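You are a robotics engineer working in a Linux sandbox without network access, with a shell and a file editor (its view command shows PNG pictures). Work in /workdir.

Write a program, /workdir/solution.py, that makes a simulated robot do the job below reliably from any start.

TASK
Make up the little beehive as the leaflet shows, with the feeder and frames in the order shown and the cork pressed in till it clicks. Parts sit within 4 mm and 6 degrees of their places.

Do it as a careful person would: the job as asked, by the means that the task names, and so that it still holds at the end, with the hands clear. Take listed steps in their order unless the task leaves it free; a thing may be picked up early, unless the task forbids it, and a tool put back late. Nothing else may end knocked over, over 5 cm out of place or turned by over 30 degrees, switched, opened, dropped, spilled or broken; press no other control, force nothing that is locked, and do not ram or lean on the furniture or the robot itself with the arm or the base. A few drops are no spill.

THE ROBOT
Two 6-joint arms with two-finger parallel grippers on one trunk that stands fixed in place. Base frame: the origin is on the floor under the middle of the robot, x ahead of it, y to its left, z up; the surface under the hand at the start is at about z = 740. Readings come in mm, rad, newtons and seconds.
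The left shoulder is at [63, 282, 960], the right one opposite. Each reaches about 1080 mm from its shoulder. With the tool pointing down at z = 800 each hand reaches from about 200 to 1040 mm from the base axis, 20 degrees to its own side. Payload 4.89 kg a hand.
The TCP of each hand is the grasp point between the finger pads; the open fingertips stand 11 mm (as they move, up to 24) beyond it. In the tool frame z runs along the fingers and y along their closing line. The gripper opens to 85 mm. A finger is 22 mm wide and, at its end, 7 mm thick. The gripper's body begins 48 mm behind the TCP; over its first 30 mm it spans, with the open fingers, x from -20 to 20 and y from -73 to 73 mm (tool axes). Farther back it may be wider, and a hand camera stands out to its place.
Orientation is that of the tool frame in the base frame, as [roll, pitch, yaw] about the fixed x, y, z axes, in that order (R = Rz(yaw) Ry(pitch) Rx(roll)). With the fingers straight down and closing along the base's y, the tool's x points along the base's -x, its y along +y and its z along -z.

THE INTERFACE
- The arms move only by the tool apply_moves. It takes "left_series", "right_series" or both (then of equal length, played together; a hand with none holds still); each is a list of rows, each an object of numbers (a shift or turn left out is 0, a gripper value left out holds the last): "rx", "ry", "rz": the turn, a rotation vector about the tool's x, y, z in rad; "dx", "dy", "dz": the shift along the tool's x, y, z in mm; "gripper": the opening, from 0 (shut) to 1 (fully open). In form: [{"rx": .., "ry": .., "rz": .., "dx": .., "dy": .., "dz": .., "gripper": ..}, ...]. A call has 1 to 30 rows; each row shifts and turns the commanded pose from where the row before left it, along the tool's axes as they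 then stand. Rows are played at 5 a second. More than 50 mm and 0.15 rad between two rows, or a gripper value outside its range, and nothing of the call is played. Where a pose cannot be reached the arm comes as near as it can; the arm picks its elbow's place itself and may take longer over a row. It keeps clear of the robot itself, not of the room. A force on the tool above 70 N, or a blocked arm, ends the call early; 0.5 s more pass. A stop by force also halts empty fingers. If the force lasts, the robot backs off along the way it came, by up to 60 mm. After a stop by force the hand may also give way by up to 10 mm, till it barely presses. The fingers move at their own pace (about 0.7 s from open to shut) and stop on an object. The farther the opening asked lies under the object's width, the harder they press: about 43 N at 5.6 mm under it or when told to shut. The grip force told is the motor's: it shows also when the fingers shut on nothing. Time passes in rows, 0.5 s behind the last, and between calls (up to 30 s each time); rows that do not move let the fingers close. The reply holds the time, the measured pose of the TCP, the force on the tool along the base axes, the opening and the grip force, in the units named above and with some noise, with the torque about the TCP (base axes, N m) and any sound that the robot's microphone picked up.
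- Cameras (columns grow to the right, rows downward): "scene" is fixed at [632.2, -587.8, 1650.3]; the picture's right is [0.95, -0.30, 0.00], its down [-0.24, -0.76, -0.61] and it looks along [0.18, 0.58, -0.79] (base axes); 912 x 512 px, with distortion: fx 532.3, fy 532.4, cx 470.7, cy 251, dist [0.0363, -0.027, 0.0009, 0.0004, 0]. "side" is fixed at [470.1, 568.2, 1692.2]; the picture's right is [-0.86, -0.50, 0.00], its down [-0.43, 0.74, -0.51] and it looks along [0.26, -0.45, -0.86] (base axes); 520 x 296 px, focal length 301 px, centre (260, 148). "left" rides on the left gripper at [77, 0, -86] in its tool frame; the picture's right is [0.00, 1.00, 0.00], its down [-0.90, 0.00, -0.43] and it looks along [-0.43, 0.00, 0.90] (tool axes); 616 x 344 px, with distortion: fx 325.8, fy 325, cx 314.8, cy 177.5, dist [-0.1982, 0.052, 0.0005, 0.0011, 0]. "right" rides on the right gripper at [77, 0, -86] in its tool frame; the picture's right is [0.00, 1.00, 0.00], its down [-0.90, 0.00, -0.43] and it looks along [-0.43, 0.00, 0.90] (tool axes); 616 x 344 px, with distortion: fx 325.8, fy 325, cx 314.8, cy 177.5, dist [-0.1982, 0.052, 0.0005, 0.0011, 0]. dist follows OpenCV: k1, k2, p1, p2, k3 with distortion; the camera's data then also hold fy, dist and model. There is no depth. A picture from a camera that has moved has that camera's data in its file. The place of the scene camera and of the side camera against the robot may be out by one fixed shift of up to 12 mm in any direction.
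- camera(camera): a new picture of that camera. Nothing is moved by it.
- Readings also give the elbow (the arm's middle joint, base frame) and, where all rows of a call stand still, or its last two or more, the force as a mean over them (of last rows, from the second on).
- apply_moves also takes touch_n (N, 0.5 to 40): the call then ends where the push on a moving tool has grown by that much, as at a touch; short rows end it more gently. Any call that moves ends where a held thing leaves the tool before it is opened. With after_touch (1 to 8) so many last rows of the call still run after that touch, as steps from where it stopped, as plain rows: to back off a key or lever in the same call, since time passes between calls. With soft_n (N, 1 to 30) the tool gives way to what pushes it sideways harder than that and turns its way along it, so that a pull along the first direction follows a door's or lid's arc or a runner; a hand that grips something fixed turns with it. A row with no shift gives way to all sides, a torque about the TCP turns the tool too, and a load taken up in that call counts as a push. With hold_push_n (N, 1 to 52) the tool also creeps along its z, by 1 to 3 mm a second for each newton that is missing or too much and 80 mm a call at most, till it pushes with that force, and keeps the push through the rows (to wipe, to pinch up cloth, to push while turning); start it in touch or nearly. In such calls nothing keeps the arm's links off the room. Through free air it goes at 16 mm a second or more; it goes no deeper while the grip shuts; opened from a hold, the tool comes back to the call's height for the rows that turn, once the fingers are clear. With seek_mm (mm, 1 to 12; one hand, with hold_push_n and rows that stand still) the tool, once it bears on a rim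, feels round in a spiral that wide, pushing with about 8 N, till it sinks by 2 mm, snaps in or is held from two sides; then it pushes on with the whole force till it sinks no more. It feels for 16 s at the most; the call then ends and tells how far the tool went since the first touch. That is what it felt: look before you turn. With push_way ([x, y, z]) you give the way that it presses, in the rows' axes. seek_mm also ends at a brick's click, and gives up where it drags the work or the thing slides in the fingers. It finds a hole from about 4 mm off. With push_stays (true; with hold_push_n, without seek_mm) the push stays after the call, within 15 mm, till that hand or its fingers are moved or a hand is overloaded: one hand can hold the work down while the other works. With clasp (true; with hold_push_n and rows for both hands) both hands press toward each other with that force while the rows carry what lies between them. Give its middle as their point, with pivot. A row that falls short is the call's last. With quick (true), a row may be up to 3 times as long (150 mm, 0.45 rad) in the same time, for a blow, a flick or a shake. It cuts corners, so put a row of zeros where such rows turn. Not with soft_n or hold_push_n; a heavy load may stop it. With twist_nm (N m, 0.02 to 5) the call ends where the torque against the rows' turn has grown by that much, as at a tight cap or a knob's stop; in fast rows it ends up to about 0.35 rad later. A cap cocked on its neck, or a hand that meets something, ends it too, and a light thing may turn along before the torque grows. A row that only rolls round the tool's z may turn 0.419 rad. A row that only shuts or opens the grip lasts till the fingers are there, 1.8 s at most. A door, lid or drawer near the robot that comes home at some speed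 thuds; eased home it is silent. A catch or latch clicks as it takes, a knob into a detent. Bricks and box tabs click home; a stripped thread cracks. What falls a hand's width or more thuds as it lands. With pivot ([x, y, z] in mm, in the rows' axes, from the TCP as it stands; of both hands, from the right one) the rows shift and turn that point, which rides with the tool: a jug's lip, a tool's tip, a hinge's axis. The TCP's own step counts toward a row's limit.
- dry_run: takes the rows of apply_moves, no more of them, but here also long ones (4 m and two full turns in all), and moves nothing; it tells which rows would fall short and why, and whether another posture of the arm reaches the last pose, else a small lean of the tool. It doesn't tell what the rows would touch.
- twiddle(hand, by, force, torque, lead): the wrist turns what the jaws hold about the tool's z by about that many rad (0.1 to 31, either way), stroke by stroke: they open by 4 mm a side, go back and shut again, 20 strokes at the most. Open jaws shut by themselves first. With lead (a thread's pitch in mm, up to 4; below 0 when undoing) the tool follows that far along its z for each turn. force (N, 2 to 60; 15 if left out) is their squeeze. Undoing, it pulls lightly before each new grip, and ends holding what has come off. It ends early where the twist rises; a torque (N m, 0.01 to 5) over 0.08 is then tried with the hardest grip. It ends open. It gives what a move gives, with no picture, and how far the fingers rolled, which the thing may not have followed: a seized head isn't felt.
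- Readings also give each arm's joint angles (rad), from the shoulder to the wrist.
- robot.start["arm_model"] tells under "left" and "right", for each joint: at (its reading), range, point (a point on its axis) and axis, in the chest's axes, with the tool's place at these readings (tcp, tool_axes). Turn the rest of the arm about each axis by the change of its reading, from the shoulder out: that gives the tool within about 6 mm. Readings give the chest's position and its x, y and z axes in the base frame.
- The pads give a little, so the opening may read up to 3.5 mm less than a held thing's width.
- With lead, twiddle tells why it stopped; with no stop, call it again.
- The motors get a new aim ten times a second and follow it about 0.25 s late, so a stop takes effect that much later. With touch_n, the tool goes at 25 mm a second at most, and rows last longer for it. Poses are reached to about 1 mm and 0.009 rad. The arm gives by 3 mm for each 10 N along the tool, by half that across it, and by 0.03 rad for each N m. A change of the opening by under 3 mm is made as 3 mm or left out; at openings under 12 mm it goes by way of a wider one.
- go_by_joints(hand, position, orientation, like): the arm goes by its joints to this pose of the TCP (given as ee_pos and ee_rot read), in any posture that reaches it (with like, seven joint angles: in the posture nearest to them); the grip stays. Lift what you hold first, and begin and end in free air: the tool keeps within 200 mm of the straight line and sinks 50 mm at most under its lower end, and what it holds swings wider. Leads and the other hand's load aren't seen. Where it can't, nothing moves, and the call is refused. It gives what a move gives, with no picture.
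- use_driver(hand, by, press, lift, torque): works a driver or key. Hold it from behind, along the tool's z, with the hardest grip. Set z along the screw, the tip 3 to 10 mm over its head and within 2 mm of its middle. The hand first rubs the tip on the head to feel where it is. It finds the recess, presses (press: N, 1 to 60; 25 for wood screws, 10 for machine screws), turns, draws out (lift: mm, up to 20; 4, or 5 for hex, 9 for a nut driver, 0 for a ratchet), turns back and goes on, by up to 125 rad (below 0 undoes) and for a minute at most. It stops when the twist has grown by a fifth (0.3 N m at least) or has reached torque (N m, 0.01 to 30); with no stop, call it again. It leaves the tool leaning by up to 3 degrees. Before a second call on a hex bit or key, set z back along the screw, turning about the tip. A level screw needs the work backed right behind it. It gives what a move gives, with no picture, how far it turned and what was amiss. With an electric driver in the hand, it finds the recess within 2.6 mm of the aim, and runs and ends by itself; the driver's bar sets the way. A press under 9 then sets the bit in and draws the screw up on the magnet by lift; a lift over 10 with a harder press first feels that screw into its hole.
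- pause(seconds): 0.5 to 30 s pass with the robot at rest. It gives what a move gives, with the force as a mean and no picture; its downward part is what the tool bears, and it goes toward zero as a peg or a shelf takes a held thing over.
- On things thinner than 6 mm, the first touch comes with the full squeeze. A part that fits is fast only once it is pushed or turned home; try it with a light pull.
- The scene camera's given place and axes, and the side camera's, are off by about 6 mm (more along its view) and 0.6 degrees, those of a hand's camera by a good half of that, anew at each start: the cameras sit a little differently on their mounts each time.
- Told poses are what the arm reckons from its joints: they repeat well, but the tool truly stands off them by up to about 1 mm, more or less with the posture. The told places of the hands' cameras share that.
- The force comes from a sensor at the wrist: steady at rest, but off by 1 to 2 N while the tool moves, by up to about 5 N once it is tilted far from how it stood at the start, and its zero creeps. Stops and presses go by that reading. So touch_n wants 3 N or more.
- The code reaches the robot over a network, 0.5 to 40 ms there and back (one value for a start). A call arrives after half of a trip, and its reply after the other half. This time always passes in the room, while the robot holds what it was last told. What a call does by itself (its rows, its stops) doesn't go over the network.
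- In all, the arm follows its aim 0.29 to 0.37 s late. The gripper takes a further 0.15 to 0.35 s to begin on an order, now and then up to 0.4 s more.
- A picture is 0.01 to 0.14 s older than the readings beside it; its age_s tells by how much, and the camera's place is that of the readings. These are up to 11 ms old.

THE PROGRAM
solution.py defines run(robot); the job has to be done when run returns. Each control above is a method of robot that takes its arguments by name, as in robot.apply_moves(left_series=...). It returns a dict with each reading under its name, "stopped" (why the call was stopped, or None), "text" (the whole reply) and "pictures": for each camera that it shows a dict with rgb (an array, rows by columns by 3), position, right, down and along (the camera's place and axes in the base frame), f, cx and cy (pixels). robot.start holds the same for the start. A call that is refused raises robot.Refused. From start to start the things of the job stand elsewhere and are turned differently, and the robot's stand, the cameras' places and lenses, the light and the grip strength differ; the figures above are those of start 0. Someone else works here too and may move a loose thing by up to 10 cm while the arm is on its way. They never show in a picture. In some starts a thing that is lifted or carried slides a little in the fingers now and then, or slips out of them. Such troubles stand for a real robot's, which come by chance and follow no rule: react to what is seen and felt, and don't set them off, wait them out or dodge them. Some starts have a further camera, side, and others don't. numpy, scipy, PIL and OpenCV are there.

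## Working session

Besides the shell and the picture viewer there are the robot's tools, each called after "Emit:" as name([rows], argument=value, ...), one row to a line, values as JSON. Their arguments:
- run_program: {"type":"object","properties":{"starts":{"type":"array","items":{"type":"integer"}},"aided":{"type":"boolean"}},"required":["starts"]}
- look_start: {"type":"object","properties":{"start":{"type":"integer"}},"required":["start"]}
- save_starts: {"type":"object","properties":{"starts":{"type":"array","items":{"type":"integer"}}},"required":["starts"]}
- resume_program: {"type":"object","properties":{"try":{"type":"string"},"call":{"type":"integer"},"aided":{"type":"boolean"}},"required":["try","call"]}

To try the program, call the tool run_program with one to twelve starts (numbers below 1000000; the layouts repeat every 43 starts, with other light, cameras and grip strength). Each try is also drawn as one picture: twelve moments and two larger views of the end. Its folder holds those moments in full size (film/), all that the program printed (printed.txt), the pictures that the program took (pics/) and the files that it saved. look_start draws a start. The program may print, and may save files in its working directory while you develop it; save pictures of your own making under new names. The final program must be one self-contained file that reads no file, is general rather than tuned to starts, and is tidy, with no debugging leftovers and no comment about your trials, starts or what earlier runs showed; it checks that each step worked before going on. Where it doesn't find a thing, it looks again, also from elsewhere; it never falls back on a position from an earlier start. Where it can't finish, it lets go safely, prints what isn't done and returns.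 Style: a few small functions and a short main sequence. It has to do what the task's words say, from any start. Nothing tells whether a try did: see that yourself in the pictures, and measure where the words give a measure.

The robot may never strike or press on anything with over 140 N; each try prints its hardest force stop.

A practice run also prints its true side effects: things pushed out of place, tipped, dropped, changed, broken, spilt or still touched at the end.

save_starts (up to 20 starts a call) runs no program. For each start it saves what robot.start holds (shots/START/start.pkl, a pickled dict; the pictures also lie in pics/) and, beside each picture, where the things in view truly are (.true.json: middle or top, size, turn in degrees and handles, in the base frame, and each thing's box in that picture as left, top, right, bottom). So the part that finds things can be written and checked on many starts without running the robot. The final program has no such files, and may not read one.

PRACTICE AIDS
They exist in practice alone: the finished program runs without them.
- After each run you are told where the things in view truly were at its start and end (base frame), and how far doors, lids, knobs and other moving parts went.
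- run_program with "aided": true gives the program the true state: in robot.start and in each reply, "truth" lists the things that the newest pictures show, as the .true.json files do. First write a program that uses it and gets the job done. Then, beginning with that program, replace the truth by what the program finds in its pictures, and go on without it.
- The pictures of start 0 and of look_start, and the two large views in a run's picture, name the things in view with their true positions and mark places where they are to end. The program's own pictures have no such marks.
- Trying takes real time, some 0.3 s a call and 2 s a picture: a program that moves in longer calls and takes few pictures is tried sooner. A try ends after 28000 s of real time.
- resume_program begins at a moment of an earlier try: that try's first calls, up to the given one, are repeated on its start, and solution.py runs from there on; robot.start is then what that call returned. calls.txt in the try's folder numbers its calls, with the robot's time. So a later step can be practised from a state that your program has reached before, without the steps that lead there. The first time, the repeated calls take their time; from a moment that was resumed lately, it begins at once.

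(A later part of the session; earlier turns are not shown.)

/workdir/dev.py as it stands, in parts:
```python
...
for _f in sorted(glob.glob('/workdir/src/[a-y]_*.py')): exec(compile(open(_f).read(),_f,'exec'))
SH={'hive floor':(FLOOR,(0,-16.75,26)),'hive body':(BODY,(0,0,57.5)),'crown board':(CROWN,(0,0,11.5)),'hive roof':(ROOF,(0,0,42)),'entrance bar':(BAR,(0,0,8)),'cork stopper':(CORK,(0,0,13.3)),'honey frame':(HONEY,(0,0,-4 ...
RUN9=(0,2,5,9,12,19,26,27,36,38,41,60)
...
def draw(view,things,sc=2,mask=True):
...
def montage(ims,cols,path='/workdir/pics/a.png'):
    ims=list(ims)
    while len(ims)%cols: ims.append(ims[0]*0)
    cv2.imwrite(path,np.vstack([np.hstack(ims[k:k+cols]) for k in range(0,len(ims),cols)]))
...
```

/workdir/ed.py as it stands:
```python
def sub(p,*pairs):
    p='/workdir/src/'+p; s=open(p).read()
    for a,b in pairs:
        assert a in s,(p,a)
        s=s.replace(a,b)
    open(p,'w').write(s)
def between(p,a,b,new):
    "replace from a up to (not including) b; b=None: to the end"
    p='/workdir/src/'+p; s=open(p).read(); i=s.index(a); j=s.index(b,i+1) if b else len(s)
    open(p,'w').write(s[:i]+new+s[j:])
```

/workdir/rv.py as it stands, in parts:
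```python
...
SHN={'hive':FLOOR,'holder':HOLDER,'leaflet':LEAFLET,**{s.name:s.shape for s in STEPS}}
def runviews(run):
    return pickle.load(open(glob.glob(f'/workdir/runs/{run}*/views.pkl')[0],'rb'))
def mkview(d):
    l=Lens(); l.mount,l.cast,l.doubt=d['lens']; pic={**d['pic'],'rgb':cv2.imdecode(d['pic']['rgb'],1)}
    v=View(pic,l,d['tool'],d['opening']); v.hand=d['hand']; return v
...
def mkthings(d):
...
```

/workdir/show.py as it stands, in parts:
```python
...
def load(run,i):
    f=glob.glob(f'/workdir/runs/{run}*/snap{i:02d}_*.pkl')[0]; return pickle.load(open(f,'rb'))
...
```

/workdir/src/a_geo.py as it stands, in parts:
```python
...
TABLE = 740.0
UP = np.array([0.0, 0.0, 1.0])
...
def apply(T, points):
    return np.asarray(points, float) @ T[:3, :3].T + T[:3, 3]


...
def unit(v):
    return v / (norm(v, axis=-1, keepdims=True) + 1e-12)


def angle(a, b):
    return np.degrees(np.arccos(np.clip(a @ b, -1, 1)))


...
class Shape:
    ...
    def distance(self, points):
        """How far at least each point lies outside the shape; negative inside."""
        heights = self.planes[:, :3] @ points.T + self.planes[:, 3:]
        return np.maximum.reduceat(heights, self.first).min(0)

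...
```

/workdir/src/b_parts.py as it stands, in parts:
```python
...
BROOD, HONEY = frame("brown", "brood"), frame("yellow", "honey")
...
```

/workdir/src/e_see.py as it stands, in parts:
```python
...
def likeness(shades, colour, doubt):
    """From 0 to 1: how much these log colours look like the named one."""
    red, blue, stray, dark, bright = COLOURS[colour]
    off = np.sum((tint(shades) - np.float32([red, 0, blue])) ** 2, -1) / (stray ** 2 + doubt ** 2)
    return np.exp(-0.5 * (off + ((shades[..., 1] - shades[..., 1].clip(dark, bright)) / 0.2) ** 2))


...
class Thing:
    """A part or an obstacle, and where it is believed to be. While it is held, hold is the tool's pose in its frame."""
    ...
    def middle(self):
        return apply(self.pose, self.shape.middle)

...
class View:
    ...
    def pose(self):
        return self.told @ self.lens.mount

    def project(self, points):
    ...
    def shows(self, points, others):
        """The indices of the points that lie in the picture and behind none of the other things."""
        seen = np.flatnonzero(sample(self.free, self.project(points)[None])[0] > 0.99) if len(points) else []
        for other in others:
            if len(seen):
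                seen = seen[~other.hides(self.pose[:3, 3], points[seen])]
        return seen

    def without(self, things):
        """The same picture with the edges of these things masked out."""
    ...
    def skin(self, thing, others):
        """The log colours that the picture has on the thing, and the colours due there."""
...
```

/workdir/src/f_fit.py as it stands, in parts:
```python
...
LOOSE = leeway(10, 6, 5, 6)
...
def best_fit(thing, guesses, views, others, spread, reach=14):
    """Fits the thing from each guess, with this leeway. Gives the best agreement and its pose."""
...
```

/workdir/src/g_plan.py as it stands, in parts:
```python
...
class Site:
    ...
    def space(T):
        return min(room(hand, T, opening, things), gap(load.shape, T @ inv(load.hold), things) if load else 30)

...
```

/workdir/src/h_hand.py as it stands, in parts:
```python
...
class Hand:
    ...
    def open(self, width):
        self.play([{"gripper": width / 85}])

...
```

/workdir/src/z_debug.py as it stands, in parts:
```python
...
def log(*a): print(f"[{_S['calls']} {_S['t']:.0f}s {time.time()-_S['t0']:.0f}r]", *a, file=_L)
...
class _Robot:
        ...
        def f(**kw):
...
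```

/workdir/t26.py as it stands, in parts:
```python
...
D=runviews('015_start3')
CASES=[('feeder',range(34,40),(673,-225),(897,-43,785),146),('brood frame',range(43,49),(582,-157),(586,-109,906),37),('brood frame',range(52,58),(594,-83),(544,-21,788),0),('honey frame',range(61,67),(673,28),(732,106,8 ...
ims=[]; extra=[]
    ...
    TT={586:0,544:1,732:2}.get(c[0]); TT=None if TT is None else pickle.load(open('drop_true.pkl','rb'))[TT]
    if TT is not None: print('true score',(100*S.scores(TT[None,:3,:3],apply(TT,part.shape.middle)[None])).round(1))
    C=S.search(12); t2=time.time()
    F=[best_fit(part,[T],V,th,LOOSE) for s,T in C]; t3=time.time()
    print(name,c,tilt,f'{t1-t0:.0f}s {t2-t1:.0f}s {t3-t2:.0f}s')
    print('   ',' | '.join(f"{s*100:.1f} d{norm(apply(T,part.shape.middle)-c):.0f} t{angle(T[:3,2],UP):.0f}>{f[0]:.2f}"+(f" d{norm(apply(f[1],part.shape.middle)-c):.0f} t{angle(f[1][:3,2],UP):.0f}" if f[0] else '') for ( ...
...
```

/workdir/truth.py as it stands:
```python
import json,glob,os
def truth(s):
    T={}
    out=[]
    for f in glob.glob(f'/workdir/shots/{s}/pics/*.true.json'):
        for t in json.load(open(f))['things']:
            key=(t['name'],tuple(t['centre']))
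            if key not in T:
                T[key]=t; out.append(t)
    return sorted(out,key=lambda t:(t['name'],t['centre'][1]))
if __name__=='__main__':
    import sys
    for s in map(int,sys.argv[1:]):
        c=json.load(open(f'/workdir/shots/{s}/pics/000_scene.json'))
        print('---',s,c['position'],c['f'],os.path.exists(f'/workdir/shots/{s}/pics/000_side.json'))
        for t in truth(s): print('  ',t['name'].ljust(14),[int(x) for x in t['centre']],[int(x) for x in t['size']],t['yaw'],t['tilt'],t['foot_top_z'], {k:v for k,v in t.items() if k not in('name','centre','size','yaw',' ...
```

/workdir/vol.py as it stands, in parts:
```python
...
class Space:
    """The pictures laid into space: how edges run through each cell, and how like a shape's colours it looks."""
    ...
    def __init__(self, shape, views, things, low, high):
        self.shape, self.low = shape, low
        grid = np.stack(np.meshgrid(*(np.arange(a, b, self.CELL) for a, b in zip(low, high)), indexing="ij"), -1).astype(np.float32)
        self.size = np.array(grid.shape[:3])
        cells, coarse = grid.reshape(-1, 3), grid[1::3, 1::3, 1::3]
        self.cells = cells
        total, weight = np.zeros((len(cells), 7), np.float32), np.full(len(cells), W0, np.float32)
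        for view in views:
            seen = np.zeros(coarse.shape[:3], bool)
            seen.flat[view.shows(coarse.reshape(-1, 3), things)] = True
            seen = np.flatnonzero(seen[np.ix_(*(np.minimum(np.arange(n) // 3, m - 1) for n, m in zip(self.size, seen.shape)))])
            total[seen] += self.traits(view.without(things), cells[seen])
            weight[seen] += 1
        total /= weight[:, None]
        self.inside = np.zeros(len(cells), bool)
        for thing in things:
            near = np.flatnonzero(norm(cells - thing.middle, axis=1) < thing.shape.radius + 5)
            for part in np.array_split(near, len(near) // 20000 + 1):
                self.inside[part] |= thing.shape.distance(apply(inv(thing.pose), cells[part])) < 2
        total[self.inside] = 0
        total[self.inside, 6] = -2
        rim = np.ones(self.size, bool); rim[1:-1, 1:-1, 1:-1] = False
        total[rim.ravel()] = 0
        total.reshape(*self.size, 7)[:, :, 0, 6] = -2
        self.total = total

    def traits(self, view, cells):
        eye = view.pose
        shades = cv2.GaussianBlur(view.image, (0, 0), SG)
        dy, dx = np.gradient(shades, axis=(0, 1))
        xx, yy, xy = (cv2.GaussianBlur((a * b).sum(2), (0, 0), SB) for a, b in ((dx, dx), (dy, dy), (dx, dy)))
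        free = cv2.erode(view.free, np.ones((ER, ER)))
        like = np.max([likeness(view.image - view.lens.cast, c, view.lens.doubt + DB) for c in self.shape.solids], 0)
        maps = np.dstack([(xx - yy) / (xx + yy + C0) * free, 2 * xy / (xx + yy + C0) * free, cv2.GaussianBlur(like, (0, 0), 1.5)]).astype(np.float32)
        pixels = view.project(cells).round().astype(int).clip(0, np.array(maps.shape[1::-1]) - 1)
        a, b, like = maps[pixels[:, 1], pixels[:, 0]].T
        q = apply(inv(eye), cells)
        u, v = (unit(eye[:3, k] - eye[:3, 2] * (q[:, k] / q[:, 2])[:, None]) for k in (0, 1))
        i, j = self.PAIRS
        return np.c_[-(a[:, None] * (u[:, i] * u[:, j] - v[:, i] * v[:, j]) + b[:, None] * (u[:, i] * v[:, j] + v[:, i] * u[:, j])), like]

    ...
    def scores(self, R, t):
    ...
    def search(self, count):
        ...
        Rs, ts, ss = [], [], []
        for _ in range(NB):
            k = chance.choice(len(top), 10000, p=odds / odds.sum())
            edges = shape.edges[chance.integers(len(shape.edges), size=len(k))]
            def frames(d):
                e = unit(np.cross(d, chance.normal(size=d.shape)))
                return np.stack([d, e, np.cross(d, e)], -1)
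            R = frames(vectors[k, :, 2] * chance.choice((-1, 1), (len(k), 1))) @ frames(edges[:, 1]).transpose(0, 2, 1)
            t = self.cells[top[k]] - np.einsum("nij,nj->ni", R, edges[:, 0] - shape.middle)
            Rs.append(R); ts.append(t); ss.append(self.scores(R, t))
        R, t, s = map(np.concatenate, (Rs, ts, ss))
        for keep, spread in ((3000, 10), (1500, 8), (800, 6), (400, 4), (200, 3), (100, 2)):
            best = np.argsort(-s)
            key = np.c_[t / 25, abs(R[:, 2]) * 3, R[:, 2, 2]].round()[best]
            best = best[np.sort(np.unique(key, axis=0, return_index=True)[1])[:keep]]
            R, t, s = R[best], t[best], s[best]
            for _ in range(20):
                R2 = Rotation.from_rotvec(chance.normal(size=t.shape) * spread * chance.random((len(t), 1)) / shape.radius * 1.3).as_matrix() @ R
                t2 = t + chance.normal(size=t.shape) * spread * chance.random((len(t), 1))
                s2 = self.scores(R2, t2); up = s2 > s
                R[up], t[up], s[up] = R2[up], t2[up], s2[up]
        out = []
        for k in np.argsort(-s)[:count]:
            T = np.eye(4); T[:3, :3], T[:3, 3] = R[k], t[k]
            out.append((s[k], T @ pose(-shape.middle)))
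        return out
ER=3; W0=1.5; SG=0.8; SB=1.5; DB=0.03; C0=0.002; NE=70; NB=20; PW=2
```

```bash
cd /workdir && python - <<'E'
s=open('vol.py').read()
s=s.replace("cv2.GaussianBlur(like, (0, 0), 1.5)]","np.log(cv2.GaussianBlur(like, (0, 0), 1.5) + EPS)]")
s=s.replace("        total /= weight[:, None]\n","        total[:, 6] += W0 * np.log(PRI)\n        total /= weight[:, None]\n        total[:, 6] = np.exp(total[:, 6])\n")
s=s.replace("ER=3;","EPS=0.03; PRI=0.3; PEN=-4; KEY=30; ER=3;").replace("= -2\n","= PEN\n").replace("t / 25","t / KEY")
s=s.replace("""        for k in np.argsort(-s)[:count]:
""","""        chosen = []
        for k in np.argsort(-s):
            if len(chosen) == count or any(norm(t[k] - t[j]) < 40 and R[k, :, 2] @ R[j, :, 2] > 0.85 and abs(R[k, :, 0] @ R[j, :, 0]) > 0.85 for j in chosen): continue
            chosen.append(k)
""").replace("((3000, 10), (1500, 8), (800, 6), (400, 4), (200, 3), (100, 2))","((3000, 10), (2000, 8), (1200, 6), (800, 4), (500, 3))")
open('vol.py','w').write(s)
s=open('t26.py').read()
s=s.replace("S.search(12)","S.search(30)")
a=s.index("    print(name,c,tilt"); b=s.index("    b=max(F")
s=s[:a]+'''    ok=[bool(f[0]) and norm(apply(f[1],part.shape.middle)-c)<8 and abs(angle(f[1][:3,2],UP)-tilt)<8 for f in F]
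    print(f"{name[:5]} {t3-t0:.0f}s rank {ok.index(True) if any(ok) else None} vol {max([s for (s,_),o in zip(C,ok) if o],default=0)*100:.1f}/{max([s for (s,_),o in zip(C,ok) if not o],default=0)*100:.1f} fit {max([f[0] for f,o in zip(F,ok) if o],default=0):.2f}/{max([f[0] for f,o in zip(F,ok) if not o],default=0):.2f}",end=' | ',flush=True)
'''+s[b:]+"print()\n"
s=s.replace("print('true score',(100*S.scores(TT[None,:3,:3],apply(TT,part.shape.middle)[None])).round(1))","pass").replace("('cork',range(80,86),(583,-157),(595,-161,777),0),","")
open('t26.py','w').write(s)
E
for a in "x" "W0=3" "C0=0.0007" "SB=2.5" "DB=0" "EPS=0.1"; do echo "$a: $(python t26.py $a)" & [ $(jobs -r | wc -l) -ge 2 ] && wait -n; done; wait
```

```text
W0=3: feede 17s rank 0 vol 16.4/12.7 fit 0.78/0.64 | brood 15s rank 0 vol 6.9/6.8 fit 0.63/0.52 | brood 16s rank None vol 0.0/6.5 fit 0.00/0.48 | honey 17s rank 0 vol 3.6/3.2 fit 0.75/0.43 | crown 19s rank 0 vol 9.1/9.0 fit 0.78/0.76 | roof 17s rank 0 vol 12.5/11.1 fit 0.75/0.58 | 
x: feede 16s rank 0 vol 24.0/18.8 fit 0.77/0.73 | brood 15s rank 1 vol 9.7/10.0 fit 0.63/0.51 | brood 17s rank 3 vol 9.1/9.7 fit 0.68/0.48 | honey 17s rank 0 vol 5.4/4.6 fit 0.75/0.63 | crown 19s rank 1 vol 10.7/11.8 fit 0.78/0.76 | roof 17s rank 0 vol 19.4/16.7 fit 0.76/0.57 | 
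C0=0.0007: feede 18s rank 0 vol 25.0/20.3 fit 0.78/0.74 | brood 14s rank 14 vol 10.5/12.3 fit 0.63/0.54 | brood 13s rank None vol 0.0/13.5 fit 0.00/0.52 | honey 12s rank 0 vol 5.2/4.6 fit 0.75/0.44 | crown 14s rank 1 vol 11.8/13.9 fit 0.78/0.76 | roof 15s rank 0 vol 22.3/19.4 fit 0.77/0.60 | 
SB=2.5: feede 17s rank 0 vol 24.1/18.7 fit 0.78/0.66 | brood 16s rank 11 vol 9.4/11.4 fit 0.63/0.48 | brood 13s rank 8 vol 9.1/9.9 fit 0.67/0.52 | honey 14s rank 0 vol 5.0/4.6 fit 0.75/0.63 | crown 13s rank 0 vol 13.8/12.6 fit 0.78/0.76 | roof 14s rank 0 vol 20.1/19.3 fit 0.75/0.58 | 
DB=0: feede 14s rank 0 vol 23.1/17.7 fit 0.78/0.65 | brood 13s rank 2 vol 9.1/9.4 fit 0.63/0.55 | brood 13s rank 14 vol 7.9/9.4 fit 0.68/0.51 | honey 14s rank 0 vol 5.1/4.3 fit 0.75/0.63 | crown 15s rank 1 vol 12.4/12.5 fit 0.78/0.76 | roof 17s rank 0 vol 18.8/17.3 fit 0.75/0.61 | 
EPS=0.1: feede 15s rank 0 vol 26.1/18.5 fit 0.78/0.61 | brood 14s rank 1 vol 10.5/10.8 fit 0.63/0.55 | brood 12s rank 11 vol 8.9/10.5 fit 0.68/0.49 | honey 13s rank 0 vol 5.3/4.5 fit 0.76/0.27 | crown 15s rank 1 vol 13.1/14.5 fit 0.78/0.76 | roof 16s rank 0 vol 19.4/18.4 fit 0.75/0.54 | 
```

```bash
cd /workdir && for a in "C0=0.005" "C0=0.01" "C0=0.005 SB=1" "C0=0.005 ER=7" ; do echo "$a: $(python t26.py $a)" & [ $(jobs -r | wc -l) -ge 2 ] && wait -n; done; wait
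python - <<'E'
from vol import *
D=runviews('015_start3'); ns=range(52,58); at=(594,-83)
V=[mkview(D[n]) for n in ns]; th=mkthings(D[ns[0]])+[Thing('b',BROOD,pickle.load(open('drop_true.pkl','rb'))[0])]
S=Space(BROOD,V,th,np.r_[np.array(at)-(250,350),TABLE-6],np.r_[np.array(at)+350,TABLE+280])
C=S.search(6); P=[Thing('',BROOD,T) for s,T in C]
print([(p.middle.round(),angle(p.pose[:3,2],UP).round()) for p in P])
montage([draw(v,P,0.8) for v in V],3)
E
```

```text
C0=0.005: feede 14s rank 0 vol 22.3/16.7 fit 0.77/0.66 | brood 15s rank 1 vol 7.8/8.4 fit 0.63/0.51 | brood 13s rank 3 vol 6.7/7.5 fit 0.68/0.52 | honey 14s rank 0 vol 4.2/3.9 fit 0.76/0.63 | crown 16s rank 0 vol 9.3/8.7 fit 0.78/0.76 | roof 16s rank 0 vol 16.2/14.2 fit 0.75/0.64 | 
C0=0.01: feede 14s rank 0 vol 20.2/15.9 fit 0.78/0.74 | brood 15s rank 0 vol 7.0/6.3 fit 0.63/0.47 | brood 15s rank 5 vol 5.4/6.1 fit 0.68/0.46 | honey 13s rank 0 vol 3.7/3.2 fit 0.75/0.63 | crown 17s rank 1 vol 7.1/9.6 fit 0.78/0.76 | roof 17s rank 0 vol 14.0/11.9 fit 0.77/0.60 | 
C0=0.005 SB=1: feede 14s rank 0 vol 21.9/15.9 fit 0.77/0.67 | brood 14s rank 0 vol 8.0/7.5 fit 0.63/0.56 | brood 15s rank 6 vol 6.1/7.7 fit 0.67/0.52 | honey 14s rank 0 vol 4.5/3.8 fit 0.76/0.63 | crown 16s rank 1 vol 9.2/10.2 fit 0.78/0.76 | roof 17s rank 0 vol 15.9/13.7 fit 0.76/0.60 | 
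C0=0.005 ER=7: feede 14s rank 0 vol 17.4/14.3 fit 0.77/0.73 | brood 15s rank 2 vol 6.9/7.2 fit 0.63/0.43 | brood 15s rank 2 vol 6.4/7.8 fit 0.67/0.47 | honey 15s rank 8 vol 2.2/2.9 fit 0.76/0.64 | crown 17s rank 1 vol 9.6/9.8 fit 0.78/0.76 | roof 14s rank 0 vol 15.1/13.3 fit 0.76/0.58 | 
[(array([812., -65., 777.]), np.float64(128.0)), (array([810., -66., 752.]), np.float64(85.0)), (array([809., -64., 779.]), np.float64(53.0)), (array([555., 161., 815.]), np.float64(132.0)), (array([865., 150., 863.]), np.float64(113.0)), (array([551., 109., 815.]), np.float64(141.0))]
```

View /workdir/pics/a.png

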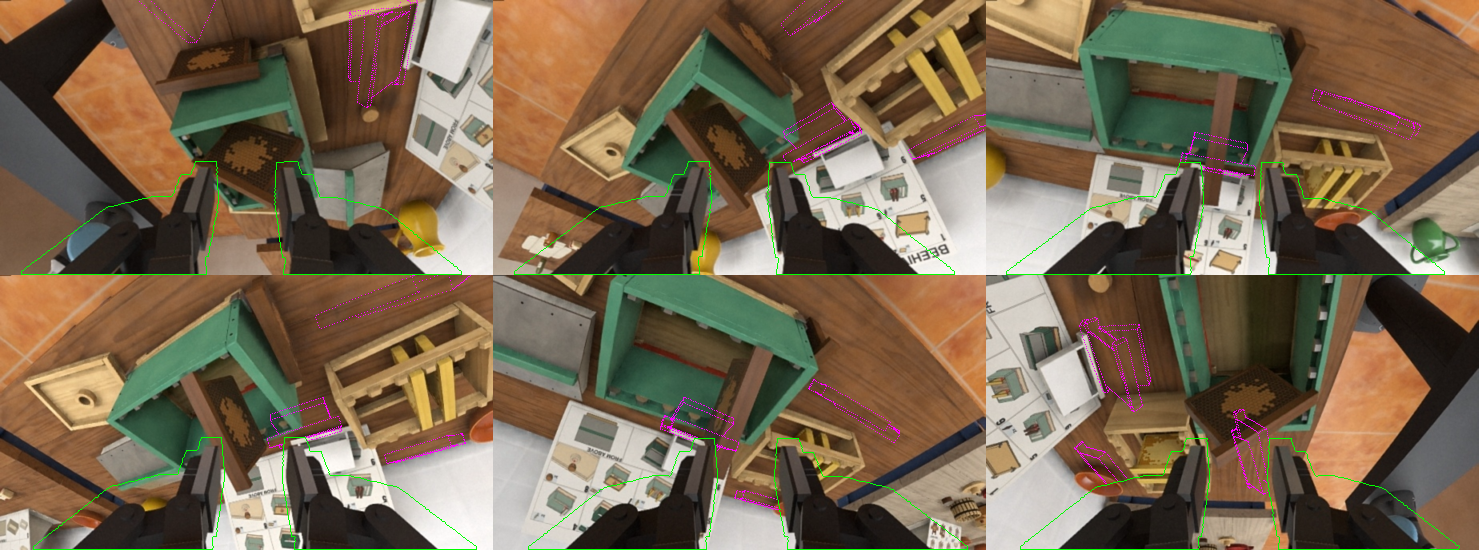

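```bash
cd /workdir && cat > src/f_space.py <<'E'


# ---------------------------------------------------------------- finding a part that has fallen

class Space:
    """The pictures laid into space: how unexplained edges run through each cell, and which of a shape's colours show there."""
    PAIRS = np.array([(0, 0), (1, 1), (2, 2), (0, 1), (0, 2), (1, 2)]).T

    def __init__(self, shape, views, things, low, high):
        self.shape, self.low, self.colours, self.cell = shape, low, list(shape.solids), min(6, shape.radius / 5)
        grid = np.stack(np.meshgrid(*map(partial(np.arange, step=self.cell), low, high), indexing="ij"), -1)
        self.size, self.cells, coarse = np.array(grid.shape[:3]), grid.reshape(-1, 3), grid[1::3, 1::3, 1::3]
        total, weight = np.zeros((len(self.cells), 6 + len(self.colours)), np.float32), np.full((len(self.cells), 1), 1.5)
        for view in views:
            seen = np.zeros(coarse.shape[:3], bool)
            seen.flat[view.shows(coarse.reshape(-1, 3), things)] = True
            seen = np.flatnonzero(seen[np.ix_(*(np.minimum(np.arange(n) // 3, n // 3 - 1) for n in self.size))])
            total[seen] += self.traits(view.without(things), self.cells[seen])
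            weight[seen] += 1
        self.runs, self.likes = np.float32(total[:, :6] / weight), np.exp((total[:, 6:] - 1.8) / weight)
        taken = np.pad(np.zeros(self.size - 2, bool), 1, constant_values=True).ravel()
        for thing in things:
            near = np.flatnonzero(norm(self.cells - thing.middle, axis=1) < thing.shape.radius)
            for some in np.array_split(near, len(near) // 20000 + 1):
                taken[some] |= thing.shape.distance(apply(inv(thing.pose), self.cells[some])) < 1
        self.runs[taken], self.likes[taken] = 0, -4

    def traits(self, view, cells):
        """What one view says of the cells: a quadratic form that is high along an edge, and each colour's log likeness."""
        dy, dx = np.gradient(cv2.GaussianBlur(view.image, (0, 0), 0.8), axis=(0, 1))
        xx, yy, xy = (cv2.GaussianBlur(np.sum(a * b, 2), (0, 0), 1.5) for a, b in ((dx, dx), (dy, dy), (dx, dy)))
        scale = cv2.erode(view.free, np.ones((3, 3))) / (xx + yy + 0.005)
        likes = [likeness(view.image - view.lens.cast, colour, view.lens.doubt + 0.03) for colour in self.colours]
        maps = np.dstack([(yy - xx) * scale, -2 * xy * scale, *(np.log(cv2.blur(like, (5, 5)) + 0.03) for like in likes)])
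        columns, rows = view.project(cells).round().astype(int).clip(0, np.array(maps.shape[1::-1]) - 1).T
        values, q, (i, j) = maps[rows, columns], apply(inv(view.pose), cells), self.PAIRS
        u, v = (unit(view.pose[:3, k] - view.pose[:3, 2] * q[:, [k]] / q[:, [2]]) for k in (0, 1))
        return np.c_[values[:, [0]] * (u[:, i] * u[:, j] - v[:, i] * v[:, j])
                     + values[:, [1]] * (u[:, i] * v[:, j] + v[:, i] * u[:, j]), values[:, 2:]]

    def scores(self, turns, middles):
        """How well the shape's edges and colours are borne out at each of many poses."""
        def cells(points):
            places = (points - self.shape.middle) @ turns.transpose(0, 2, 1) + middles[:, None]
            index = ((places - self.low) / self.cell + 0.5).astype(int).clip(0, self.size - 1)
            return index @ (self.size[1] * self.size[2], self.size[2], 1)

        shape, (i, j) = self.shape, self.PAIRS
        edges, every = shape.edges[::len(shape.edges) // 70 + 1], len(shape.skin) // 30 + 1
        runs = np.float32(edges[:, 1] @ turns.transpose(0, 2, 1))
        lined = np.einsum("npk,npk,k->n", self.runs[cells(edges[:, 0])], runs[..., i] * runs[..., j], np.float32(1 + (i != j)))
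        under = shape.skin[::every, 0] - 3 * shape.skin[::every, 1]
        return lined.clip(0) * self.likes[cells(under), [self.colours.index(c) for c in shape.colours[::every]]].mean(1)

    def guesses(self, chance):
        """Many poses that each lay some edge of the shape along an edge in space."""
        def frames(runs):
            across = unit(np.cross(runs, chance.normal(size=runs.shape)))
            return np.stack([runs, across, np.cross(runs, across)], -1)

        like = self.likes.max(1).clip(0)
        top = np.argsort(-norm(self.runs, axis=1) * like)[:40000]
        strengths, runs = np.linalg.eigh(self.runs[top][:, [[0, 3, 4], [3, 1, 5], [4, 5, 2]]])
        odds = (strengths[:, 2] * like[top]) ** 2 + 1e-12
        for _ in range(20):
            k, edges = chance.choice(len(top), 10000, p=odds / odds.sum()), chance.choice(self.shape.edges, 10000)
            turns = frames(runs[k, :, 2] * chance.choice((-1, 1), (len(k), 1))) @ frames(edges[:, 1]).transpose(0, 2, 1)
            middles = self.cells[top[k]] - np.einsum("nij,nj->ni", turns, edges[:, 0] - self.shape.middle)
            yield turns, middles, self.scores(turns, middles)

    def search(self, count):
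        """The likeliest poses of the shape, however it is turned."""
        chance = np.random.default_rng(0)
        turns, middles, scores = map(np.concatenate, zip(*self.guesses(chance)))
        for keep, spread in ((3000, 10), (2000, 8), (1200, 6), (800, 4), (500, 3)):
            best = np.argsort(-scores)
            kinds = np.c_[middles / 30, 3 * abs(turns[:, 2]), turns[:, 2, 2]].round()[best]
            best = best[np.sort(np.unique(kinds, axis=0, return_index=True)[1])[:keep]]
            turns, middles, scores = turns[best], middles[best], scores[best]
            for _ in range(20):
                steps = spread * chance.normal(size=(2, len(best), 3)) * chance.random((2, len(best), 1))
                trial = Rotation.from_rotvec(1.3 * steps[0] / self.shape.radius).as_matrix() @ turns, middles + steps[1]
                tried = self.scores(*trial)
                up = tried > scores
                turns[up], middles[up], scores[up] = trial[0][up], trial[1][up], tried[up]
        found = []
        for k in np.argsort(-scores):
            T = pose(middles[k])
            T[:3, :3] = turns[k]
            if len(found) < count and all(norm(U[:3, 3] - T[:3, 3]) > 40 or U[:3, 2] @ T[:3, 2] < 0.85 for U in found):
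                found.append(T)
        return [T @ pose(-self.shape.middle) for T in found]
E
cat > t26.py <<'E'
from rv import *
D=runviews('015_start3')
CASES=[('feeder',range(34,40),(673,-225),(897,-43,785),146),('brood frame',range(43,49),(582,-157),(586,-109,906),37),('brood frame',range(52,58),(594,-83),(544,-21,788),0),('honey frame',range(61,67),(673,28),(732,106,860),47),('crown board',range(71,77),(568,-228),(512,-358,831),45),('roof',range(89,95),(597,-184),(822,-350,782),180)]
ims=[]; extra=[]
for name,ns,at,c,tilt in CASES:
    V=[mkview(D[n]) for n in ns]; th=mkthings(D[ns[0]])+[e for e in extra if not(e.name=='crown board' and name=='roof')]; part=Thing(name,SHN[name])
    t0=time.time(); S=Space(part.shape,V,th,np.r_[np.array(at)-(250,350),TABLE-6],np.r_[np.array(at)+350,TABLE+280])
    C=S.search(30); F=[best_fit(part,[T],V,th,LOOSE) for T in C]; t3=time.time()
    ok=[bool(f[0]) and norm(apply(f[1],part.shape.middle)-c)<8 and abs(angle(f[1][:3,2],UP)-tilt)<8 for f in F]
    print(f"{name[:5]} {t3-t0:.0f}s rank {ok.index(True) if any(ok) else None} fit {max([f[0] for f,o in zip(F,ok) if o],default=0):.2f}/{max([f[0] for f,o in zip(F,ok) if not o],default=0):.2f}",end=' | ',flush=True)
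    b=max(F,key=lambda f:f[0])
    if b[0]:
        part.pose=b[1]
        if norm(part.middle-c)<15: extra.append(part)
print()
E
python t26.py; grep -n "def load9c" -A3 dev.py | head -3; cat t6.py | head -30
```

```text
feede 7s rank 0 fit 0.78/0.67 | brood 7s rank 0 fit 0.63/0.52 | brood 8s rank 0 fit 0.68/0.47 | honey 7s rank 0 fit 0.75/0.47 | crown 8s rank 1 fit 0.78/0.76 | roof 9s rank 0 fit 0.75/0.60 | 
38:def load9c(s):
39-    V,lens,tr=load9(s); cal,ps=pickle.load(open('/workdir/cal9.pkl','rb'))[s]
40-    for h in lens: lens[h].mount=cal[h]
from dev import *
def err(ts,T):
    t=min(ts,key=lambda t:norm(apply(T,t.shape.middle)-t.middle))
    d=apply(T,t.shape.middle)-t.middle; y=heading(T[:3,1])-heading(t.pose[:3,1]); m=360 if t.name in('hive floor','hive leaflet') else 180
    return round(norm(d)),round((y+m/2)%m-m/2),round(angle(T[:3,2],UP))
def uniq(sc):
    o=[]
    for a,T in sc:
        if a and all(norm(T[:3,3]-U[:3,3])>6 for _,U in o): o.append((a,T))
    return o
for s in map(int,sys.argv[1:]) if sys.argv[1:] else RUN9:
    V,lens,tr=load9(s); th={}
    for t in true_things(tr): th.setdefault(t.name,[]).append(t)
    S=[V[i] for i in(0,1,2,3,7,8,9,10)]
    maps=Maps(S,(380,-700),(1300,700)); found=[]; line=[]
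    for n in('hive body','hive roof','hive floor','frame holder','crown board'):
        me=Thing(n,SH[n][0])
        G=maps.search(me.shape,resting(me.shape),range(0,360 if n=='hive floor' else 180,4),4)
        sc,me.pose=best_fit(me,G,S,found); found.append(me); line.append((round(sc,2),err(th[n],me.pose)[:2]))
    adjust(found,S,found,(8,6,4,3,2),list(lens.values()))
    print(s,line)
    for l in lens.values():
        sk=[v.skin(found[2],found[:2]+found[3:]) for v in S if v.lens is l]
        a=np.vstack([x[c=='pine'] for x,c in sk]); l.cast=(np.median(tint(a),0)-[.18,0,-.32]).astype(np.float32); l.doubt=.02
    maps=Maps(S,(380,-700),(1300,700)); holder=found[3]
    slots=[holder.pose@pose((44*k,0,109)) for k in range(-2,3)]
    for n in('hive leaflet','honey frame','honey frame','brood frame','brood frame','frame feeder','entrance bar','cork stopper'):
        me=Thing(n,SH[n][0]); t0=time.time()
        if n=='hive leaflet': G=[g@pose((k,0,0)) for g in maps.search(me.shape,resting(me.shape),range(-180,0,3),1) for k in range(-180,181,24)]
        elif n=='cork stopper': G=maps.search(me.shape,resting(me.shape),[0],6)
```

```bash
cd /workdir && ls runs | tail -22 | tr '\n' ' '; cat > t28.py <<'E'
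from rv import *
rng=np.random.default_rng(0)
for run in sys.argv[2:]:
    D=runviews(run); th=mkthings(D[12]); V=[]
    for d in D[:12]:
        d=dict(d,lens=next(e['lens'] for e in D[12:] if e['hand']==d['hand']) if any(e['hand']==d['hand'] for e in D[12:]) else d['lens']); V.append(mkview(d))
    print(run,end=': ')
    for name in sys.argv[1].split(','):
        part=[t for t in th if name in t.name][0]; c=part.middle; oth=[t for t in th if t is not part]; at=c[:2]+rng.uniform(-150,150,2)
        t0=time.time(); S=Space(part.shape,V,oth,np.r_[at-280,TABLE-6],np.r_[at+280,TABLE+240])
        C=S.search(30); F=[best_fit(part,[T],V,oth,LOOSE) for T in C]; t3=time.time()
        ok=[bool(f[0]) and norm(apply(f[1],part.shape.middle)-c)<8 for f in F]; b=max(zip(F,ok),key=lambda x:x[0][0]*x[1])[0]
        print(f"{name[:5]} {t3-t0:.0f}s rank {ok.index(True) if any(ok) else None} fit {max([f[0] for f,o in zip(F,ok) if o],default=0):.2f}/{max([f[0] for f,o in zip(F,ok) if not o],default=0):.2f} a{angle(b[1][:3,2],part.pose[:3,2]) if b[0] else -1:.0f}",end=' | ',flush=True)
    print()
E
echo; python t28.py cork,bar,feeder,brood 014_start6 015_start3 015_start7 > o1.txt & python t28.py cork,bar,feeder,brood 014_start9 016_start35 > o2.txt; wait; cat o1.txt o2.txt
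```

```text
009_start27 009_start36 009_start38 009_start41 009_start5 009_start60 009_start9 010_start18 011_start18 012_start14 012_start18 012_start3 013_start2 013_start4 013_start6 013_start7 014_start6 014_start9 015_start3 015_start7 016_start35 016_start36 
014_start6: 014_start9: Traceback (most recent call last):
  File "/workdir/t28.py", line 10, in <module>
    t0=time.time(); S=Space(part.shape,V,oth,np.r_[at-280,TABLE-6],np.r_[at+280,TABLE+240])
                      ~~~~~^^^^^^^^^^^^^^^^^^^^^^^^^^^^^^^^^^^^^^^^^^^^^^^^^^^^^^^^^^^^^^^^
  File "/workdir/src/f_space.py", line 16, in __init__
    seen.flat[view.shows(coarse.reshape(-1, 3), things)] = True
              ~~~~~~~~~~^^^^^^^^^^^^^^^^^^^^^^^^^^^^^^^
  File "/workdir/src/e_see.py", line 108, in shows
    seen = np.flatnonzero(sample(self.free, self.project(points)[None])[0] > 0.99) if len(points) else []
                          ~~~~~~^^^^^^^^^^^^^^^^^^^^^^^^^^^^^^^^^^^^^^^
  File "/workdir/src/e_see.py", line 29, in sample
    return cv2.remap(image, pixels[..., 0], pixels[..., 1], cv2.INTER_LINEAR, borderValue=0)
           ~~~~~~~~~^^^^^^^^^^^^^^^^^^^^^^^^^^^^^^^^^^^^^^^^^^^^^^^^^^^^^^^^^^^^^^^^^^^^^^^^
cv2.error: OpenCV(4.12.0) /io/opencv/modules/imgproc/src/imgwarp.cpp:1713: error: (-215:Assertion failed) dst.cols < SHRT_MAX && dst.rows < SHRT_MAX && src.cols < SHRT_MAX && src.rows < SHRT_MAX in function 'remap'

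Traceback (most recent call last):
  File "/workdir/t28.py", line 10, in <module>
    t0=time.time(); S=Space(part.shape,V,oth,np.r_[at-280,TABLE-6],np.r_[at+280,TABLE+240])
                      ~~~~~^^^^^^^^^^^^^^^^^^^^^^^^^^^^^^^^^^^^^^^^^^^^^^^^^^^^^^^^^^^^^^^^
  File "/workdir/src/f_space.py", line 16, in __init__
    seen.flat[view.shows(coarse.reshape(-1, 3), things)] = True
              ~~~~~~~~~~^^^^^^^^^^^^^^^^^^^^^^^^^^^^^^^
  File "/workdir/src/e_see.py", line 108, in shows
    seen = np.flatnonzero(sample(self.free, self.project(points)[None])[0] > 0.99) if len(points) else []
                          ~~~~~~^^^^^^^^^^^^^^^^^^^^^^^^^^^^^^^^^^^^^^^
  File "/workdir/src/e_see.py", line 29, in sample
    return cv2.remap(image, pixels[..., 0], pixels[..., 1], cv2.INTER_LINEAR, borderValue=0)
           ~~~~~~~~~^^^^^^^^^^^^^^^^^^^^^^^^^^^^^^^^^^^^^^^^^^^^^^^^^^^^^^^^^^^^^^^^^^^^^^^^
cv2.error: OpenCV(4.12.0) /io/opencv/modules/imgproc/src/imgwarp.cpp:1713: error: (-215:Assertion failed) dst.cols < SHRT_MAX && dst.rows < SHRT_MAX && src.cols < SHRT_MAX && src.rows < SHRT_MAX in function 'remap'
```

```bash
cd /workdir && python - <<'E'
from ed import *
sub('f_space.py',('''            seen = np.zeros(coarse.shape[:3], bool)
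            seen.flat[view.shows(coarse.reshape(-1, 3), things)] = True
''','''            seen = np.zeros(coarse.shape[:3], bool)
            for sheet, points in zip(seen, coarse):
                sheet.flat[view.shows(points.reshape(-1, 3), things)] = True
'''))
E
python t28.py cork,bar,feeder,brood 014_start6 015_start3 015_start7 > o1.txt & python t28.py cork,bar,feeder,brood 014_start9 016_start35 > o2.txt; wait; cat o1.txt o2.txt
```

```text
014_start6: cork 18s rank 0 fit 0.58/0.19 a32 | bar 14s rank 0 fit 0.84/0.70 a3 | feede 11s rank 16 fit 0.75/0.46 a1 | brood 10s rank 3 fit 0.81/0.43 a0 | 
015_start3: cork 17s rank 1 fit 0.74/0.60 a1 | bar 15s rank 0 fit 0.84/0.62 a5 | feede 13s rank 0 fit 0.80/0.68 a1 | brood 13s rank 0 fit 0.73/0.43 a4 | 
015_start7: cork 8s rank 0 fit 0.50/0.46 a69 | bar 8s rank 0 fit 0.76/0.67 a89 | feede 8s rank 0 fit 0.79/0.57 a1 | brood 8s rank 0 fit 0.75/0.59 a1 | 
014_start9: cork 17s rank 0 fit 0.68/0.35 a58 | bar 15s rank 0 fit 0.79/0.62 a19 | feede 12s rank 0 fit 0.78/0.55 a2 | brood 11s rank None fit 0.00/0.63 a11 | 
016_start35: cork 16s rank 1 fit 0.63/0.61 a41 | bar 14s rank 0 fit 0.83/0.66 a3 | feede 12s rank 0 fit 0.82/0.62 a1 | brood 13s rank 0 fit 0.83/0.45 a0 | 
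```

```bash
cd /workdir && grep -h -i -B2 -A3 "slip\|leav\|left the\|no longer" runs/01[2-5]*/log.txt | cut -c1-260 | head -50; sed -n 1,40p runs/014_start9/log.txt | cut -c1-200
```

```text
[39 107s 152r]  refind entrance bar [13] 0.86 moved 1.1 err[ 0.  -0.7 -0. ] y-0.4 t0.0/0
[46 116s 164r]  load [14] 0.72 d [ 0.4  1.5 -0.  -0.  -0.   0.4] err[-0.  -0.9  0.1] y0.2 t0.1/0 w 14.0
[47 117s 165r]   stop right row 3 : the held thing left the tool; the commanded pose is now the measured one  [801.4, -109.9, 875.3] [0.5, 0.1, -0.2] 0.0
[47 117s 165r] STUCK the arm was stopped on its way score 0.72 in ['advance', 'seat', 'carry', 'travel']
[50 126s 173r] SURVEY
[67 151s 207r]  spot entrance bar 0.82 err[-1.  -0.5 -0. ] y0.4 t0.0/0
--
[272 715s 2246r]  load [74] 0.62 d [ 10.4   0.6   1.8  -0.4 -26.8  -0.4] err[-0.3  0.5  1.3] y55.9 t26.8/0 w 32.0
[274 720s 2256r]  load [75] 0.54 d [-0.7 -0.2 -0.  -0.  -0.   0.3] err[-0.2  0.3  0.1] y50.9 t0.2/27 w 32.0
[275 726s 2266r]   stop left row 12 : the held thing left the tool; the commanded pose is now the measured one  [722.8, 121.9, 838.0] [0.6, -0.9, -1.9] 0.0
[275 726s 2266r] STUCK something was in the way score 0.54 in ['do_step', 'advance', 'set_aside', 'creep']
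[278 735s 2278r] SURVEY
[295 761s 2320r]  spot cork 0.77 err[-0.7 -0.3  0.3] y-54.6 t0.0/0
--
[311 828s 2533r]   stop left row 18 : touch  [748.5, 115.5, 797.1] [-1.6, -0.6, 0.8] 31.3
[311 828s 2533r] STUCK something was in the way score 0.7 in ['do_step', 'advance', 'set_aside', 'creep']
[313 834s 2546r]   stop left row 16 : the held thing left the tool; the commanded pose is now the measured one HEARD thud [744.5, 120.0, 954.5] [-0.1, -0.5, -1.2] 0.0
[313 834s 2546r] STUCK the arm was stopped on its way score 0.7 in ['recover', 'set_aside', 'carry', 'travel']
[313 834s 2546r] Traceback (most recent call last):
  File "solution.py", line 1371, in do_step
--
[39 109s 155r]  refind entrance bar [13] 0.87 moved 0.6 err[-0.3  1.3  0. ] y0.3 t0.0/0
[46 119s 168r]  load [14] 0.75 d [ 1.2  0.3 -0.   0.  -0.  -0.1] err[-1.  -0.5 -0.1] y0.4 t0.1/0 w 14.1
[47 121s 172r]   stop right row 8 : the held thing left the tool; the commanded pose is now the measured one HEARD thud [690.8, -200.8, 908.4] [0.3, -0.5, -0.3] 0.0
[47 121s 172r] STUCK the arm was stopped on its way score 0.75 in ['advance', 'seat', 'carry', 'travel']
[50 129s 182r] SURVEY
[67 154s 217r]  spot entrance bar 0.86 err[-0.1 -0.9  0. ] y-0.1 t0.0/0
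--
[98 223s 321r]  refind body [32] 0.66 moved 0.9 err[ 1.6 -0.2  0.5] y0.3 t0.0/0
[105 233s 336r]  load [33] 0.7 d [ 0.5 -1.1  0.  -0.1 -0.  -0.2] err[ 1.4 -0.5  0.3] y0.5 t0.1/0 w 14.1
[106 235s 339r]   stop left row 6 : the held thing left the tool; the commanded pose is now the measured one HEARD thud [544.6, 180.2, 981.0] [0.1, -0.3, -0.6] 0.0
[106 235s 339r] STUCK the arm was stopped on its way score 0.7 in ['advance', 'seat', 'carry', 'travel']
[109 243s 350r] SURVEY
[127 270s 392r]  spot body 0.05 err[ 832.3 -438.8  814.2] y-63.1 t0.3/90
[0 0s 0r] SURVEY
[22 40s 58r]  spot body 0.69 err[-0.6 -0.5  0.5] y0.5 t0.0/0
[22 40s 58r]  spot roof 0.78 err[ 0.6 -0.1 -0. ] y-0.2 t0.0/0
[22 40s 59r]  spot hive 0.8 err[ 0.7 -0.3  0. ] y-0.0 t0.0/0
[22 40s 61r]  spot holder 0.58 err[-0.9 -0.8  0.5] y0.3 t0.0/0
[22 40s 61r]  spot crown board 0.77 err[0.7 0.1 0.5] y-0.1 t0.0/0
[22 40s 67r]  spot leaflet 0.66 err[ 1.2  0.5 -1. ] y0.2 t0.0/0
[22 40s 67r]  spot honey frame 0.8 err[-0.5  1.3  0.5] y-0.0 t0.0/0
[22 40s 67r]  spot honey frame 0.82 err[0.1 2.  0.5] y-0.1 t0.0/0
[22 40s 67r]  spot brood frame 0.76 err[-0.6  0.9  0.5] y-0.1 t0.0/0
[22 40s 67r]  spot brood frame 0.72 err[-0.3  1.4  0.5] y-0.1 t0.0/0
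[22 40s 70r]  spot feeder 0.78 err[-1.   1.1 -0. ] y29.7 t90.0/89
[22 40s 70r]  spot entrance bar 0.87 err[-0.8  1.  -0. ] y-0.0 t0.0/0
[22 40s 71r]  spot cork 0.83 err[-0.4  0.6  0.3] y23.8 t0.0/0
[34 87s 133r] surveyed [('hive', 'err[-0.1  0.1  0. ] y-0.1 t0.0/0'), ('holder', 'err[-0.1  0.2  0.5] y0.0 t0.0/0')] [array([ 2.7,  1.9, -2.5,  0.2, -0.3,  0.2]), array([ 1.2,  1.1, -1.2,  0.2, -0.1, 
[34 87s 134r] PICK entrance bar left final cost 2.0 lean 0 hold [ 40.    0.   26.9 180.    0.    0. ] rise 40
[37 98s 147r]  refind entrance bar [12] 0.89 moved 1.7 err[ 0.1 -1.3  0. ] y-0.1 t0.0/0
[39 104s 152r]  refind entrance bar [13] 0.88 moved 0.8 err[ 0.5 -0.6 -0. ] y-0.0 t0.0/0
[46 114s 164r]  load [14] 0.87 d [-0.3  0.8 -0.  -0.  -0.   0.6] err[ 0.5 -0.7  0.5] y-0.6 t0.0/0 w 14.0
[48 117s 173r]  load [15] 0.88 d [ 0.   0.2  0.  -0.  -0.  -0.3] err[ 0.6 -0.7  0.5] y0.4 t0.3/0 w 14.0
[48 117s 173r]  refind hive [15] 0.73 moved 1.0 err[ 0.7 -0.6  0. ] y-0.1 t0.0/0
[50 120s 178r]  load [16] 0.88 d [-0.  -0.1 -0.  -0.  -0.   0. ] err[ 0.5 -0.2  0.4] y-0.1 t0.2/0 w 14.0
[50 120s 178r]  refind hive [16] 0.66 moved 0.3 err[ 0.9 -0.6  0. ] y0.1 t0.0/0
[54 127s 190r]   stop left row 12 : touch  [579.0, 95.4, 791.5] [0.3, -0.4, 1.9] 14.0
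[54 127s 190r]  down [-0.3  0.3  1.1 -0.2  0.  -0.2]
[55 127s 191r]  load [17] 0.84 d [-0.1 -0.1  0.   0.  -0.  -0.1] err[ 0.1 -0.9  0.1] y0.0 t0.2/0 w 14.0
[55 127s 191r]  refind hive [17] 0.63 moved 0.3 err[ 0.9 -0.9  0. ] y-0.1 t0.0/0
[61 139s 208r]  refind hive [18, 19] 0.8 moved 1.2 err[0.1 0.  0. ] y-0.2 t0.0/0
[61 139s 208r] VERIFY entrance bar True 0.8 [-0.9 -0.1 -0.  -0.  -0.   0.1] err[-0.4 -0.5 -1. ] y-0.1 t0.0/0
[61 139s 209r] ADDED entrance bar [   0.9  -75.4   23.    -0.     0.  -179.9]
[61 139s 209r] PICK body left final cost 0.3 lean 0 hold [ -0.   75.  107.4   0.  180.    0. ] rise 24
[64 146s 218r]  refind body [20] 0.74 moved 0.4 err[-0.7  0.3  0.5] y0.2 t0.0/0
[66 152s 229r]  refind body [21] 0.7 moved 0.3 err[-1.   0.3  0.5] y0.2 t0.0/0
[73 162s 242r]  load [22] 0.84 d [-0.   0.5  0.   0.   0.  -0.2] err[0.1 0.2 0.3] y-0.4 t0.2/0 w 14.0
[75 172s 260r]  post True [ 553. -172. 1090.]
[77 172s 262r]  load [23, 24] 0.84 d [ 0.   0.4  0.  -0.  -0.  -0. ] err[-0.7  0.1  0.5] y-0.1 t0.2/0 w 14.0
[77 172s 263r]  refind hive [23, 24] 0.58 moved 0.7 err[-0.2  0.7  0. ] y-0.2 t0.0/0
[80 175s 268r]  load [25, 26] 0.84 d [-0.1 -0.1  0.  -0.  -0.  -0.1] err[-0.7 -0.   0.4] y-0.1 t0.2/0 w 14.0
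[80 175s 268r]  refind hive [25, 26] 0.49 moved 0.4 err[0.2 0.6 0. ] y-0.3 t0.0/0
[84 182s 282r]   stop left row 11 : touch  [575.4, 56.6, 887.5] [0.0, 1.0, -1.5] 14.0
```

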